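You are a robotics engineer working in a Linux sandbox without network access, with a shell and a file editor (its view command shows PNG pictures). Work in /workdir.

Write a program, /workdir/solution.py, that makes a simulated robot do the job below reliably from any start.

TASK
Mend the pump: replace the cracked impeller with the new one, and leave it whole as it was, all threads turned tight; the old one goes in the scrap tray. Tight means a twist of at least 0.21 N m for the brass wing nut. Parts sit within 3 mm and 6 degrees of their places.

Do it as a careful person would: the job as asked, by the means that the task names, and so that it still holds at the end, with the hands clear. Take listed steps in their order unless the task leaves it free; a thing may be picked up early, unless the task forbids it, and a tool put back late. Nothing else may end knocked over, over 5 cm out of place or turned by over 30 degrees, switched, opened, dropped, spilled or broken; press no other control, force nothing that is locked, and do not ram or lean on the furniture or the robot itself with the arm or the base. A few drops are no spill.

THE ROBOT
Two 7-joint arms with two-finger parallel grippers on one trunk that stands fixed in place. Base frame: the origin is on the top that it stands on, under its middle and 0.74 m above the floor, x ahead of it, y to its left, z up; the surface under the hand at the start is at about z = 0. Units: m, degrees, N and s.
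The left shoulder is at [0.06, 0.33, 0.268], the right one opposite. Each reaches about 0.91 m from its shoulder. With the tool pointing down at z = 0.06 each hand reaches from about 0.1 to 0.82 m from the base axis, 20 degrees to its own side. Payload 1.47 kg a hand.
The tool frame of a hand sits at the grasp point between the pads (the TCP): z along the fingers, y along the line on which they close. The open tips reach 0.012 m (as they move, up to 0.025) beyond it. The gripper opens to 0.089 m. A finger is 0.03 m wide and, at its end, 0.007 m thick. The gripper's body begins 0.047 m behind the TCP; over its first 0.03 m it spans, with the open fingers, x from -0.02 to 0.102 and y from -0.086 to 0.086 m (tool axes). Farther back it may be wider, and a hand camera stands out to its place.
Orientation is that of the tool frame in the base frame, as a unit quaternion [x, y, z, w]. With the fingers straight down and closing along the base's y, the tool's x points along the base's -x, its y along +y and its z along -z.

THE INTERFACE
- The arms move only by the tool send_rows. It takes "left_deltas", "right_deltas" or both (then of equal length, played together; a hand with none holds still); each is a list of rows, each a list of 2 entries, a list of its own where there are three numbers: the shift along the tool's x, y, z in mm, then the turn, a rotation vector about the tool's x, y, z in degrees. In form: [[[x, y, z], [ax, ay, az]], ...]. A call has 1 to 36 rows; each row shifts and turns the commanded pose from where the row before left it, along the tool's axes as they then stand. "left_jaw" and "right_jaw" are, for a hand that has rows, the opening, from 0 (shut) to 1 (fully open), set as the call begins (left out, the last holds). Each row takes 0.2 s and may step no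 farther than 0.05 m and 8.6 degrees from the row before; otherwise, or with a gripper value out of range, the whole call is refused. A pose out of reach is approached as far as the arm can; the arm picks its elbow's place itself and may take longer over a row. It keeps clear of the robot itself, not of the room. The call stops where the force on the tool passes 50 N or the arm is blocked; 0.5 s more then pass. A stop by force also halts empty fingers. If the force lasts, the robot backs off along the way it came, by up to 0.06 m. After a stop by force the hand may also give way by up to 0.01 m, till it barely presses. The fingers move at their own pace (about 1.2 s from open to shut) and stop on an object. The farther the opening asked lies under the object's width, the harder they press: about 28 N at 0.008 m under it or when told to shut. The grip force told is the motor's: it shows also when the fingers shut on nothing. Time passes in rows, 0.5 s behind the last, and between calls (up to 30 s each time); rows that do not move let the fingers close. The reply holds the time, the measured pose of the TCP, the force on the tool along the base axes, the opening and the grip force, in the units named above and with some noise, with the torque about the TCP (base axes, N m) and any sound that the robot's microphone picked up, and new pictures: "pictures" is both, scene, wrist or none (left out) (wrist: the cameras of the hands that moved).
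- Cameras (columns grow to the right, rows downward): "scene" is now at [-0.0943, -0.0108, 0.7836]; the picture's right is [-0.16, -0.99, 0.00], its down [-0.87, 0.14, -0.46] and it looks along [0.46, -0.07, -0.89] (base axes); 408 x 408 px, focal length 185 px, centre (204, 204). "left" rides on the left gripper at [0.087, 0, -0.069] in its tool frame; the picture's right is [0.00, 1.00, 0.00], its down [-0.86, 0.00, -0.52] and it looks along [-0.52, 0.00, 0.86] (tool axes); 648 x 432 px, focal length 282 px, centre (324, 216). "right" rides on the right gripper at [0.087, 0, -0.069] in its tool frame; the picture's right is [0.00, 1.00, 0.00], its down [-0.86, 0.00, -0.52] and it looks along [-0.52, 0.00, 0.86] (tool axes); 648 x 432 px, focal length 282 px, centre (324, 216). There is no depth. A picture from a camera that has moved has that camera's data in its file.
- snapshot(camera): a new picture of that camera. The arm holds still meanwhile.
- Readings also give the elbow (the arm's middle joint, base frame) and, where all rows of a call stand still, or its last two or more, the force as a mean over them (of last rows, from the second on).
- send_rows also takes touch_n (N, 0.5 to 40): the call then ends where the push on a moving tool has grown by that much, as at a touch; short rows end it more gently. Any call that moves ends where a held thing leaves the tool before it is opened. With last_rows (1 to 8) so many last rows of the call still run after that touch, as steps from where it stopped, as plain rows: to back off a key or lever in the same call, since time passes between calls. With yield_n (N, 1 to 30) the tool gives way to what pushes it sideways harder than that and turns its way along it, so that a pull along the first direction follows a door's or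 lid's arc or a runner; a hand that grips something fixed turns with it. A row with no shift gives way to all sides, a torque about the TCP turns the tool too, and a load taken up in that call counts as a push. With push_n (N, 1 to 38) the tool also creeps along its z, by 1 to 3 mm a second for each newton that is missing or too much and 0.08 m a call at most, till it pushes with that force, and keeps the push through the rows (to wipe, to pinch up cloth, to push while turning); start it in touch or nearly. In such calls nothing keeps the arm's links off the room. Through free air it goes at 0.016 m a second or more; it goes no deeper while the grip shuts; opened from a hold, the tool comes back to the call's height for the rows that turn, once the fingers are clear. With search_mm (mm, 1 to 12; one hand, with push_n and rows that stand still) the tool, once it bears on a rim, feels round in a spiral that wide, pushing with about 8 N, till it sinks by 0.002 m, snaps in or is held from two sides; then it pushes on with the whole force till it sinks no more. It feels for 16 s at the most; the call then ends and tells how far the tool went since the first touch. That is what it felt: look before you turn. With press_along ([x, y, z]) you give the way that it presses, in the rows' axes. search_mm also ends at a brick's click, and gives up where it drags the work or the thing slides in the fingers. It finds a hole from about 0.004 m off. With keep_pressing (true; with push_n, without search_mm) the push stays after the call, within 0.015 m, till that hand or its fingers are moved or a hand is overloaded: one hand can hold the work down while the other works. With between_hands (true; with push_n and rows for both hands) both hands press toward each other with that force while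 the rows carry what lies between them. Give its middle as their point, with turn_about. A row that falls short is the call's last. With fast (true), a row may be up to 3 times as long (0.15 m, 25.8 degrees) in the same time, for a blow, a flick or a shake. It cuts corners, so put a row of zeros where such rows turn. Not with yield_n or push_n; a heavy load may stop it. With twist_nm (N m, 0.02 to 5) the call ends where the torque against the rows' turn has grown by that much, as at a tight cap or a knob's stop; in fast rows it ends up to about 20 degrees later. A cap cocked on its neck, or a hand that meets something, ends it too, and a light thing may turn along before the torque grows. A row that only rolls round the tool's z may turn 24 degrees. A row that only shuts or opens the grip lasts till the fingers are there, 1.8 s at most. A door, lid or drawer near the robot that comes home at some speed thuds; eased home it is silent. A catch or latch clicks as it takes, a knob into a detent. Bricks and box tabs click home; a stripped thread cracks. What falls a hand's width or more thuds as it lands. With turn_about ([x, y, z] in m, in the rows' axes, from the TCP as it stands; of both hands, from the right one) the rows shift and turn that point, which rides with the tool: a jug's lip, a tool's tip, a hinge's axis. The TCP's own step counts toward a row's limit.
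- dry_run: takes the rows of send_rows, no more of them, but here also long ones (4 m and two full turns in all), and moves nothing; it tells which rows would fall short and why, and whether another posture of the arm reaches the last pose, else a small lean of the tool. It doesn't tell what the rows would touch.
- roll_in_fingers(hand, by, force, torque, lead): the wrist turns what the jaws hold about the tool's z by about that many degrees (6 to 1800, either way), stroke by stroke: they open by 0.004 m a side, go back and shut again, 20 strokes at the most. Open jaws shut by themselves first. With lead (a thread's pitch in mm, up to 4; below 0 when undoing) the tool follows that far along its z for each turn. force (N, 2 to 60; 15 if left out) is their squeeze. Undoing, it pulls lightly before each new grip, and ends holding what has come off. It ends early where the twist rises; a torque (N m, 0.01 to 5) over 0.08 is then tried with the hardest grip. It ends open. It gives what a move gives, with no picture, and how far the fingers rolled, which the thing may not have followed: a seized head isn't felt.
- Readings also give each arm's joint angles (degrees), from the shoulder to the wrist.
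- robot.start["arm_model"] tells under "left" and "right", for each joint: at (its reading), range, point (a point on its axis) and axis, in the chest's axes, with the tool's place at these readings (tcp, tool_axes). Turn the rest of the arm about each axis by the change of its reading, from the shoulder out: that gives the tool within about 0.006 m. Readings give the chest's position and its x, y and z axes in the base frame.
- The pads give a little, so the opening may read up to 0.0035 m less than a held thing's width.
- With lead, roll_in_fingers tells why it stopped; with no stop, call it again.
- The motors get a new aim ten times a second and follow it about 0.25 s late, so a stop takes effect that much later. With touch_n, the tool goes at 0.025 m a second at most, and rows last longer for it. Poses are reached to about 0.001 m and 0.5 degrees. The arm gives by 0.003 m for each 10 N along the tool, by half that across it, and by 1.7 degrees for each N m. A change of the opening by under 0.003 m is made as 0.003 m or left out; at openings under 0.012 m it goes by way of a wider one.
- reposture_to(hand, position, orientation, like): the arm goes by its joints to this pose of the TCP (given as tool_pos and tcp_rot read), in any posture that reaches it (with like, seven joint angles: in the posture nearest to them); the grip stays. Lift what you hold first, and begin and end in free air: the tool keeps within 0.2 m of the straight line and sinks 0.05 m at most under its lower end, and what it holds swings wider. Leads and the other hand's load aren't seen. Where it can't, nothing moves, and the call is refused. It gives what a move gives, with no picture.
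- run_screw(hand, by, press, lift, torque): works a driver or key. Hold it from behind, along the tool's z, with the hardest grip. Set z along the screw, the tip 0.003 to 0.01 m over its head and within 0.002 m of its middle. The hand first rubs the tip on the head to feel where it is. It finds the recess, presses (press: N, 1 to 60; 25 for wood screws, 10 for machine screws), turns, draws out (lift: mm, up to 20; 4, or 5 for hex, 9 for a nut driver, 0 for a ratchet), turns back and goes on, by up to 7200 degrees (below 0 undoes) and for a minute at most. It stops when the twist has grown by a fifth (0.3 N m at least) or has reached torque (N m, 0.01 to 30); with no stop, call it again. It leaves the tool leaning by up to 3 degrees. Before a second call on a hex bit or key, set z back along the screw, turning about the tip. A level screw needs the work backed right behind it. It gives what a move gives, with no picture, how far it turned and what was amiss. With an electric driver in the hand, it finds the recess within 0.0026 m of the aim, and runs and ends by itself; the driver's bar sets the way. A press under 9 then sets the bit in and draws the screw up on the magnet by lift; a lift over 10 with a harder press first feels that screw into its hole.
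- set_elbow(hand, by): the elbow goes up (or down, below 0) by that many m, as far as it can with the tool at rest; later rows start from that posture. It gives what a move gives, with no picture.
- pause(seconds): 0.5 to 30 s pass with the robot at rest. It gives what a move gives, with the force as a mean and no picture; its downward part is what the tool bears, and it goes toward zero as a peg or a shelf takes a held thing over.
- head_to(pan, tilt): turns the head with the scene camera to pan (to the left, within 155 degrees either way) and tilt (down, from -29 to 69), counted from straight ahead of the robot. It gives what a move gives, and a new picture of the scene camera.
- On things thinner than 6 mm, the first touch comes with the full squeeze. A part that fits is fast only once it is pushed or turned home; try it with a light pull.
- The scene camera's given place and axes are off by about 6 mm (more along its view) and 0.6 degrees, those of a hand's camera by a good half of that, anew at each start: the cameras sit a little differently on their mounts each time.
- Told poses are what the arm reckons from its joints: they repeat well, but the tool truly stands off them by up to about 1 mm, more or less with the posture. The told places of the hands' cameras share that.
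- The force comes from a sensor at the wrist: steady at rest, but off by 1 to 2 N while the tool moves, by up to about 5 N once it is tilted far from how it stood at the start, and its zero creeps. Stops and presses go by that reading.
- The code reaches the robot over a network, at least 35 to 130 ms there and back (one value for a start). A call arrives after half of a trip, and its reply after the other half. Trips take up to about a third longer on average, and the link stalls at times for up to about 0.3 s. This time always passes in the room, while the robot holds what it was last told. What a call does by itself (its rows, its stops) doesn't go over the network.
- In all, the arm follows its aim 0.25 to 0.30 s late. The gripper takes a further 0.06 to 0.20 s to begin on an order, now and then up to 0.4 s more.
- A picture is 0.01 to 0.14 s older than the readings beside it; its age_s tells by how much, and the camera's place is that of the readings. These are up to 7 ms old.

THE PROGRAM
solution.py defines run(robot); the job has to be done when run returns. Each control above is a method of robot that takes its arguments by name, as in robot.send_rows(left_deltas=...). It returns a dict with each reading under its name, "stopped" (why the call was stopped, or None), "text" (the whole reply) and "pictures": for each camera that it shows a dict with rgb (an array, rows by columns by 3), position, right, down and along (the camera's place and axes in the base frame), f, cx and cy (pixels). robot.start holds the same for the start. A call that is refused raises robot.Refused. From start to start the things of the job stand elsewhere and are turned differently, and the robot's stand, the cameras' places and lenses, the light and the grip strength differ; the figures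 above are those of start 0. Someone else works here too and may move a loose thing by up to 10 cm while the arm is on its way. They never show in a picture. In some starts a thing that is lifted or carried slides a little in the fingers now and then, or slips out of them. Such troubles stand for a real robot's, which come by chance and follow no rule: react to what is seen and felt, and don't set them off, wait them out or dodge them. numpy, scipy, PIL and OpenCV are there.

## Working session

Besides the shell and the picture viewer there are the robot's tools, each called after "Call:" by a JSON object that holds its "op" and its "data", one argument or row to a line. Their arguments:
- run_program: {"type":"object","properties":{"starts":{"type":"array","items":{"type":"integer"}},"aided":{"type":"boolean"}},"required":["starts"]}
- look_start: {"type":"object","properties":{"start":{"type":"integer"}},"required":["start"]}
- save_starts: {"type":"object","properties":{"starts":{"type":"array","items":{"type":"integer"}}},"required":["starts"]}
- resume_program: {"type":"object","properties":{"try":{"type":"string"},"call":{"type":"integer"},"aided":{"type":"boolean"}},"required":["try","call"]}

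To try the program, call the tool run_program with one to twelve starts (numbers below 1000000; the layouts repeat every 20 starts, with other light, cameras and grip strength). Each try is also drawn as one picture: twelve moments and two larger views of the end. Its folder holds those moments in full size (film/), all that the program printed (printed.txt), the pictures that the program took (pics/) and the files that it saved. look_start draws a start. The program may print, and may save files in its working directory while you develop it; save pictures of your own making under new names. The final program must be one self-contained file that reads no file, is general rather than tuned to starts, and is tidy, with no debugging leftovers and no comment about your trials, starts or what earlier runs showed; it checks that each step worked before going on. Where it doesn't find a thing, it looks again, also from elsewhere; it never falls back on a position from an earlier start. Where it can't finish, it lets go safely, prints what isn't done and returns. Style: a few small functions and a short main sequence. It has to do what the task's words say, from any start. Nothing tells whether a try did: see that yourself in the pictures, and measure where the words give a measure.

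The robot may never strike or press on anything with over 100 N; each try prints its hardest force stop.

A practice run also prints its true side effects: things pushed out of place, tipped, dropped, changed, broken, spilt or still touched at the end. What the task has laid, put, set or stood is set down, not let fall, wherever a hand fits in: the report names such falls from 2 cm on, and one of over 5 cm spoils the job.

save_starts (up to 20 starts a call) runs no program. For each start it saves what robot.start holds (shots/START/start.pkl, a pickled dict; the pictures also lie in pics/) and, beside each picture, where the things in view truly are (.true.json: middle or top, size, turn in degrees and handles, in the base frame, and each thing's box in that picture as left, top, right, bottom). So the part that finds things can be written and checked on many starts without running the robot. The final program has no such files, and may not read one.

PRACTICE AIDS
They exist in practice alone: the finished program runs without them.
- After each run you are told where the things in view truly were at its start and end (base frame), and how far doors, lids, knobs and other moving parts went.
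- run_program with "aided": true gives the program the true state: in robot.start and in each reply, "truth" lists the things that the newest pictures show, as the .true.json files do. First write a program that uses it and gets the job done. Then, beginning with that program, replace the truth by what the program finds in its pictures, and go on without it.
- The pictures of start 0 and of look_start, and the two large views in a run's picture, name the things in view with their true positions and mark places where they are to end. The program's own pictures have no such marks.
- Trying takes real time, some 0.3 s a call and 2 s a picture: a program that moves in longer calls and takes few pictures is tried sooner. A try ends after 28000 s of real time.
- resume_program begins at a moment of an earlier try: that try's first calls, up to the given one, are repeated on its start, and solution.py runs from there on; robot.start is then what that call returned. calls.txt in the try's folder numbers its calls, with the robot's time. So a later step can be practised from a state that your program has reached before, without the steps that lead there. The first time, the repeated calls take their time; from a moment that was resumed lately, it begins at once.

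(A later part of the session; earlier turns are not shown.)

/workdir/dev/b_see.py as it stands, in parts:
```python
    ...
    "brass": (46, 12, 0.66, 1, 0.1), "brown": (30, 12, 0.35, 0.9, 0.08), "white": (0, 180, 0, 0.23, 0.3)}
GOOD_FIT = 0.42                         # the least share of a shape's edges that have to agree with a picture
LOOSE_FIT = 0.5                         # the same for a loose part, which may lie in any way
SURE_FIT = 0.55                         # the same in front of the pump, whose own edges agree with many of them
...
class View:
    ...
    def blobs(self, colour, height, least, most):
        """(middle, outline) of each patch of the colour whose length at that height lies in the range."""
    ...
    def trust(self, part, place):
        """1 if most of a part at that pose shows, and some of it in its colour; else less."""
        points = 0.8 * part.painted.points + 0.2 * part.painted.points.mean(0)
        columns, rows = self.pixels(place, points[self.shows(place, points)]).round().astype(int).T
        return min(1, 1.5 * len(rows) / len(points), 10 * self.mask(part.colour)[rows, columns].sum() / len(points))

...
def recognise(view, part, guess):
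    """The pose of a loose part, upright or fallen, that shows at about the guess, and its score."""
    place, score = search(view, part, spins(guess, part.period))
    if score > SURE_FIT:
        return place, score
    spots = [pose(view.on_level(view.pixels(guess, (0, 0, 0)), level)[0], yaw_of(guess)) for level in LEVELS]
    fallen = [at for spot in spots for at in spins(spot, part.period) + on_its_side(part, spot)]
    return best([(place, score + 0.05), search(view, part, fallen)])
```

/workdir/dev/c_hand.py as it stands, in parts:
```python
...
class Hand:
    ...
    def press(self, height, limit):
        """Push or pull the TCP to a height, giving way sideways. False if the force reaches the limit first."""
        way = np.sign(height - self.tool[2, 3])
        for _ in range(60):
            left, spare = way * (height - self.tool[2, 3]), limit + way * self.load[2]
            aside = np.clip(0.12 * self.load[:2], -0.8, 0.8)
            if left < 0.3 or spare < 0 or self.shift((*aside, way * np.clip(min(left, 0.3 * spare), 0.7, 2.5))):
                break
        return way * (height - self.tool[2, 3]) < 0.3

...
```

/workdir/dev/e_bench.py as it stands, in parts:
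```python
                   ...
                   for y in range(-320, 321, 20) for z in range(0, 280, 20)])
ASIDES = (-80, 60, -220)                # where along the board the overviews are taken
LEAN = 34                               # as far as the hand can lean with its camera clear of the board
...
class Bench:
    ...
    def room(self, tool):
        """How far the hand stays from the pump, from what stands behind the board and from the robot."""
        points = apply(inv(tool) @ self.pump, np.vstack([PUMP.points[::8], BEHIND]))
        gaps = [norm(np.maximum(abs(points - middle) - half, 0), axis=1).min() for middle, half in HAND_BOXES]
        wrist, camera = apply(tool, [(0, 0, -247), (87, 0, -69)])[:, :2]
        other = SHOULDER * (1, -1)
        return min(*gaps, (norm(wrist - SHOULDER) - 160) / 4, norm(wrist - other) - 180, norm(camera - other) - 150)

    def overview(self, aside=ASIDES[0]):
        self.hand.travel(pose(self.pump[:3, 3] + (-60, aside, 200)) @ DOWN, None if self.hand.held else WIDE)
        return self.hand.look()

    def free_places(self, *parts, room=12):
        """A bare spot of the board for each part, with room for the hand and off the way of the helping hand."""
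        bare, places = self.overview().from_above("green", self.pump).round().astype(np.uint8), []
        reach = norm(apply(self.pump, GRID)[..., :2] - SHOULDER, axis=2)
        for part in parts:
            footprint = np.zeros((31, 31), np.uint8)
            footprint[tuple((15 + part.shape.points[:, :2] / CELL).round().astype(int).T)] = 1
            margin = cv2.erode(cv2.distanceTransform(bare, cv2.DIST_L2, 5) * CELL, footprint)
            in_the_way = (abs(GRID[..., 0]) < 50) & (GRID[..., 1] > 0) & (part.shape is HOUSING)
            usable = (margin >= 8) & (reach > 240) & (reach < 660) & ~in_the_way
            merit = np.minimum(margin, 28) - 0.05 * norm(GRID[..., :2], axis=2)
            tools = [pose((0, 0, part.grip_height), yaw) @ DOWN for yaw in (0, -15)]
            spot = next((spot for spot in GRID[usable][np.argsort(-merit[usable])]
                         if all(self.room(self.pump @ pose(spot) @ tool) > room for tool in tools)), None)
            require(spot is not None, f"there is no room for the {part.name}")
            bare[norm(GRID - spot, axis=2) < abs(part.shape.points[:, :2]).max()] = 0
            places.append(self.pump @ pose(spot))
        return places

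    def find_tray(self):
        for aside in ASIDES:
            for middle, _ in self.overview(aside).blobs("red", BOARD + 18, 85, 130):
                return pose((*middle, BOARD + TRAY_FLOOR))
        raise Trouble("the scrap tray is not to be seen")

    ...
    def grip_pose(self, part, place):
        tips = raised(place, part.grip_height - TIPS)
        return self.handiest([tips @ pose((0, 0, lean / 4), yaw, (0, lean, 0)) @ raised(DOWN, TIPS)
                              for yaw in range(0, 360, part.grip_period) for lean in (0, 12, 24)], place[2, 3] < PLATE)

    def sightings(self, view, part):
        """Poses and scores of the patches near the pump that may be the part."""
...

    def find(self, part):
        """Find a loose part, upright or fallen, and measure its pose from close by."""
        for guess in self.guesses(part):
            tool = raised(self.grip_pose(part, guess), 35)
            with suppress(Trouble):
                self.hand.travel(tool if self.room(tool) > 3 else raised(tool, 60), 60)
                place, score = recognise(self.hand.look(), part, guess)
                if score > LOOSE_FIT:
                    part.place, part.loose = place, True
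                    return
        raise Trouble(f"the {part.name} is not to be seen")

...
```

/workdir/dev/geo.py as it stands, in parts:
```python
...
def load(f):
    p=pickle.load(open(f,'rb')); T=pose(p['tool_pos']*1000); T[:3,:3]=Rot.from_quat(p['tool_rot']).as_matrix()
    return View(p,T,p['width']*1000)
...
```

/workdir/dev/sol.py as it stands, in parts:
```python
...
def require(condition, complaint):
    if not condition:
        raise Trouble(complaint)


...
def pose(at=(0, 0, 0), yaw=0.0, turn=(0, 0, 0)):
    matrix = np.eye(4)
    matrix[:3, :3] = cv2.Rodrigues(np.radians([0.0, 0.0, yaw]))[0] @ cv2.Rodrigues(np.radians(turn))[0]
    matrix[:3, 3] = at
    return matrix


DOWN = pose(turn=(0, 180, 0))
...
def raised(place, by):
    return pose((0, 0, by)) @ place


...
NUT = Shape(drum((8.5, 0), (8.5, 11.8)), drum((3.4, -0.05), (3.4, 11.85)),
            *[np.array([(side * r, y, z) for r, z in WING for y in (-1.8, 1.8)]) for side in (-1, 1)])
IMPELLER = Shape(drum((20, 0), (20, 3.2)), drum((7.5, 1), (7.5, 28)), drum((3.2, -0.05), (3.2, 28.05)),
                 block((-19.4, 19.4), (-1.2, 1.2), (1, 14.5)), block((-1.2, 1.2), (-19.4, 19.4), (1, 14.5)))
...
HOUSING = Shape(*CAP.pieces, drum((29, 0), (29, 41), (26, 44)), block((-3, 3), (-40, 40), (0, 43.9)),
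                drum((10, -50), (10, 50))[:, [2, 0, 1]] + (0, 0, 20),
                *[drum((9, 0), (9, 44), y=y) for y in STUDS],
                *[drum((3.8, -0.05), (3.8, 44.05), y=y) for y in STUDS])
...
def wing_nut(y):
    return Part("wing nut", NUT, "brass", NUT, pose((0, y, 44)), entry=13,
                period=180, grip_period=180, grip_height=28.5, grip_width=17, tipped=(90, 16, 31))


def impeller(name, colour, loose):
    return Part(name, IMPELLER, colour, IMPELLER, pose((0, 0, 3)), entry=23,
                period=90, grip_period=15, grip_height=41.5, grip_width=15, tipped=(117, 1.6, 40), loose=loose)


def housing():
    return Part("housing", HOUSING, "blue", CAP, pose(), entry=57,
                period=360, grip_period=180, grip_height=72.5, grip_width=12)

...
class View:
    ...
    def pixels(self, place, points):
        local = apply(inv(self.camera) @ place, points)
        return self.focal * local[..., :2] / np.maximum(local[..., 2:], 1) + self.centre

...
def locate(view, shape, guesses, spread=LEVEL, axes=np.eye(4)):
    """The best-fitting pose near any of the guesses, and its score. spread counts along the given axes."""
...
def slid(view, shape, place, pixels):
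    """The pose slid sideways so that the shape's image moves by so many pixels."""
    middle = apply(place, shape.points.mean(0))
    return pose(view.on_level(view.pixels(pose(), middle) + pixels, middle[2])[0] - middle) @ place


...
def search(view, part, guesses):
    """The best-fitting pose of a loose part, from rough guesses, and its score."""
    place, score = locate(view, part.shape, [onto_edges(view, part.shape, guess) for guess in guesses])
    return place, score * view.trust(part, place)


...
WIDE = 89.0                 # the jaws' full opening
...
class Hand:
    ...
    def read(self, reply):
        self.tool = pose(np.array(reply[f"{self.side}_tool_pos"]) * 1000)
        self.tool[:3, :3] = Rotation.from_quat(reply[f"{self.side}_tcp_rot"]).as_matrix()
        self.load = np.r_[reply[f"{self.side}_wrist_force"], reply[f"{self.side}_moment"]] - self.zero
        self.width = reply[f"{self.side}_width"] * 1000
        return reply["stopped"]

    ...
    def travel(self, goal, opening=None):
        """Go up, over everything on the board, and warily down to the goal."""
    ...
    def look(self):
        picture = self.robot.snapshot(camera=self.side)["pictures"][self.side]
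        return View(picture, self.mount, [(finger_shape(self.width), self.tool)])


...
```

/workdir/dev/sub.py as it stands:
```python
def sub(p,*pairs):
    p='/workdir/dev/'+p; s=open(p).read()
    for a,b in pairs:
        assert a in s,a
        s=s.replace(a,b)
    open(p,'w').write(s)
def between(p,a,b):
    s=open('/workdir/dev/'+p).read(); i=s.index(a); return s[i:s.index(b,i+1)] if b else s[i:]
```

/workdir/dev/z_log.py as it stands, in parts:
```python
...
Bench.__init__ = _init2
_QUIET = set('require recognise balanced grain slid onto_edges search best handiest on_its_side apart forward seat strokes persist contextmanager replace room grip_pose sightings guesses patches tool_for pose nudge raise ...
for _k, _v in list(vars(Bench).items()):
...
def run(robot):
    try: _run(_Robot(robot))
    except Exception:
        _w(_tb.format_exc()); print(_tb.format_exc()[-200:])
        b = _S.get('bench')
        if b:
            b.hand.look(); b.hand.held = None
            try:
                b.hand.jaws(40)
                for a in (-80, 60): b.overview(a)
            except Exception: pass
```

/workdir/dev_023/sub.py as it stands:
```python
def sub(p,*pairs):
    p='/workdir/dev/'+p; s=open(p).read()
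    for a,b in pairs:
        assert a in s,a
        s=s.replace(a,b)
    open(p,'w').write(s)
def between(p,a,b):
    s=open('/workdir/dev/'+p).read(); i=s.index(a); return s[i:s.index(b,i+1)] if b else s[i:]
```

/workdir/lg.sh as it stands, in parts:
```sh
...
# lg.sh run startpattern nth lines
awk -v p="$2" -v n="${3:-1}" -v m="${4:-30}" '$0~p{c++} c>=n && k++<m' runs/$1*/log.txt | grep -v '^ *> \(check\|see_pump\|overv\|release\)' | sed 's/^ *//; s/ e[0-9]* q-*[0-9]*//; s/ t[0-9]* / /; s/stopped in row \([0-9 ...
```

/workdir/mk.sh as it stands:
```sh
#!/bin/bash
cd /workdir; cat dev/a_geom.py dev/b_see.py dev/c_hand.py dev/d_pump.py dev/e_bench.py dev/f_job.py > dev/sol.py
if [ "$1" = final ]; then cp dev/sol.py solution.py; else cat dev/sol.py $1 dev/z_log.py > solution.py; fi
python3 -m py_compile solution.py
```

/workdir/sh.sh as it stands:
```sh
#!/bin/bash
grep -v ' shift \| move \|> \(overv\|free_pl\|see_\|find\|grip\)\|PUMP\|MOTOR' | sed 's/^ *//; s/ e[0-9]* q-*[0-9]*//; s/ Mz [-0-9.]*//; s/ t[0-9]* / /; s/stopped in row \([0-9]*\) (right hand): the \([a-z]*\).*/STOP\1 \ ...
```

```bash
cd /workdir && cat > e1.py <<'E'
import sys; sys.path.insert(0,'dev')
from sub import *
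sub('b_see.py',(between('b_see.py','GOOD_FIT = ','LEVEL = '),
'''GOOD_FIT = 0.4                          # the least share of a shape's edges that have to agree with a picture
LOOSE_FIT = 0.48                        # the same for a loose part, which may be anywhere
'''),('if score > SURE_FIT:','if score > LOOSE_FIT + 0.07:'))
sub('e_bench.py',
('if score > SURE_FIT:','if score * view.trust(part, place) > GOOD_FIT:'),
('''ASIDES = (-80, 60, -220)                # where along the board the overviews are taken''',
 '''OVERVIEWS = ((-80, 0), (60, 0), (-220, 0), (-40, -180))       # where along the board, and with which heading'''),
(between('e_bench.py','    def overview(','    def free_places'),
'''    def overview(self, aside=-80, yaw=0):
        self.hand.travel(pose(self.pump[:3, 3] + (-60, aside, 200), yaw) @ DOWN, None if self.hand.held else WIDE)
        return self.hand.look()

    def overviews(self):
        return (self.overview(*where) for where in OVERVIEWS)

'''),
('''        for aside in ASIDES:
            for middle, _ in self.overview(aside).blobs(''','''        for view in self.overviews():
            for middle, _ in view.blobs('''),
('''        for aside in ASIDES:
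            view = self.overview(aside)
''','''        for view in self.overviews():
'''),
('''        for aside in ASIDES:
            fits = sorted(self.sightings(self.overview(aside), part)''','''        for view in self.overviews():
            fits = sorted(self.sightings(view, part)'''),
('''            tool = raised(self.grip_pose(part, guess), 35)
            with suppress(Trouble):
                self.hand.travel(tool if self.room(tool) > 3 else raised(tool, 60), 60)
                place, score = recognise(self.hand.look(), part, guess)
''','''            with suppress(Trouble):
                place, score = recognise(self.look_down(self.grip_pose(part, guess)), part, guess)
'''),
('''    def find(self, part):''','''    def look_down(self, tool):
        """Take a picture from over the tool's pose, as low as is safe."""
        tool = raised(tool, 110 - tool[2, 3])
        tool = tool if self.room(tool) > 3 else raised(tool, 60)
        require(self.room(tool) > 0, "there is no room to look")
        self.hand.travel(tool, 60)
        return self.hand.look()

    def find(self, part):'''))
sub('z_log.py',("'require recognise","'require overviews recognise"),("for a in (-80, 60): b.overview(a)","for a in (-80, 60): b.overview(a)"))
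E
python3 e1.py && ./mk.sh && cat > t17.py <<'E'
import sys; sys.path.insert(0,'/workdir/dev')
from off import *
rng=np.random.default_rng(0)
for name,sh,com in (('housing',HOUSING,(0,0,26)),('nut',NUT,(0,0,7.5)),('imp',IMPELLER,(0,0,7.5))):
    P=np.vstack(sh.pieces)-com; print(name,sh.points.mean(0),np.vstack(sh.pieces).mean(0))
    E=np.unique(ConvexHull(P).equations.round(3),axis=0); feet=-E[:,:3]*E[:,3:]
    S=E[(feet@E[:,:3].T+E[:,3]).max(1)<0.06]
    N=rng.normal(size=(3000,3)); N/=norm(N,axis=1,keepdims=True)
    for it in range(1500):
        D=N@P.T; p=P[D.argmax(1)]; g=p-N*D.max(1)[:,None]; N=N-0.004*g/(norm(g,axis=1,keepdims=True)+1e-9); N/=norm(N,axis=1,keepdims=True)
    import collections
    c=collections.Counter((int(round(np.degrees(np.arccos(-n[2]))/8)*8),int(round(np.degrees(np.arctan2(abs(n[1]),abs(n[0])))/15)*15)*(abs(n[2])<.99),int(round((P@n).max()))) for n in N)
    print(len(S),[(k,round(v/30)) for k,v in c.most_common(9)])
E
python3 t17.py
```

```text
housing [ 0.   0.  23.7] [-0.   -0.   26.47]
24 [((0, np.int64(0), 26), 29), ((128, np.int64(30), 37), 28), ((88, np.int64(45), 42), 24), ((160, np.int64(90), 35), 10), ((136, np.int64(0), 38), 4), ((176, np.int64(0), 35), 3), ((88, np.int64(0), 50), 2)]
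nut [-0.    0.    7.35] [-0.   -0.    7.19]
54 [((88, np.int64(75), 8), 28), ((88, np.int64(60), 8), 21), ((0, np.int64(0), 8), 18), ((128, np.int64(90), 9), 16), ((88, np.int64(90), 8), 6), ((56, np.int64(0), 11), 6), ((176, np.int64(0), 13), 3), ((56, np.int64(15), 11), 2), ((120, np.int64(75), 9), 0)]
imp [-0.    0.   11.28] [-0.   0.   9.8]
66 [((120, np.int64(45), 16), 54), ((0, np.int64(0), 8), 33), ((176, np.int64(0), 21), 4), ((96, np.int64(15), 20), 2), ((96, np.int64(90), 20), 2), ((96, np.int64(0), 20), 2), ((96, np.int64(75), 20), 2), ((128, np.int64(90), 19), 1), ((128, np.int64(0), 19), 1)]
```

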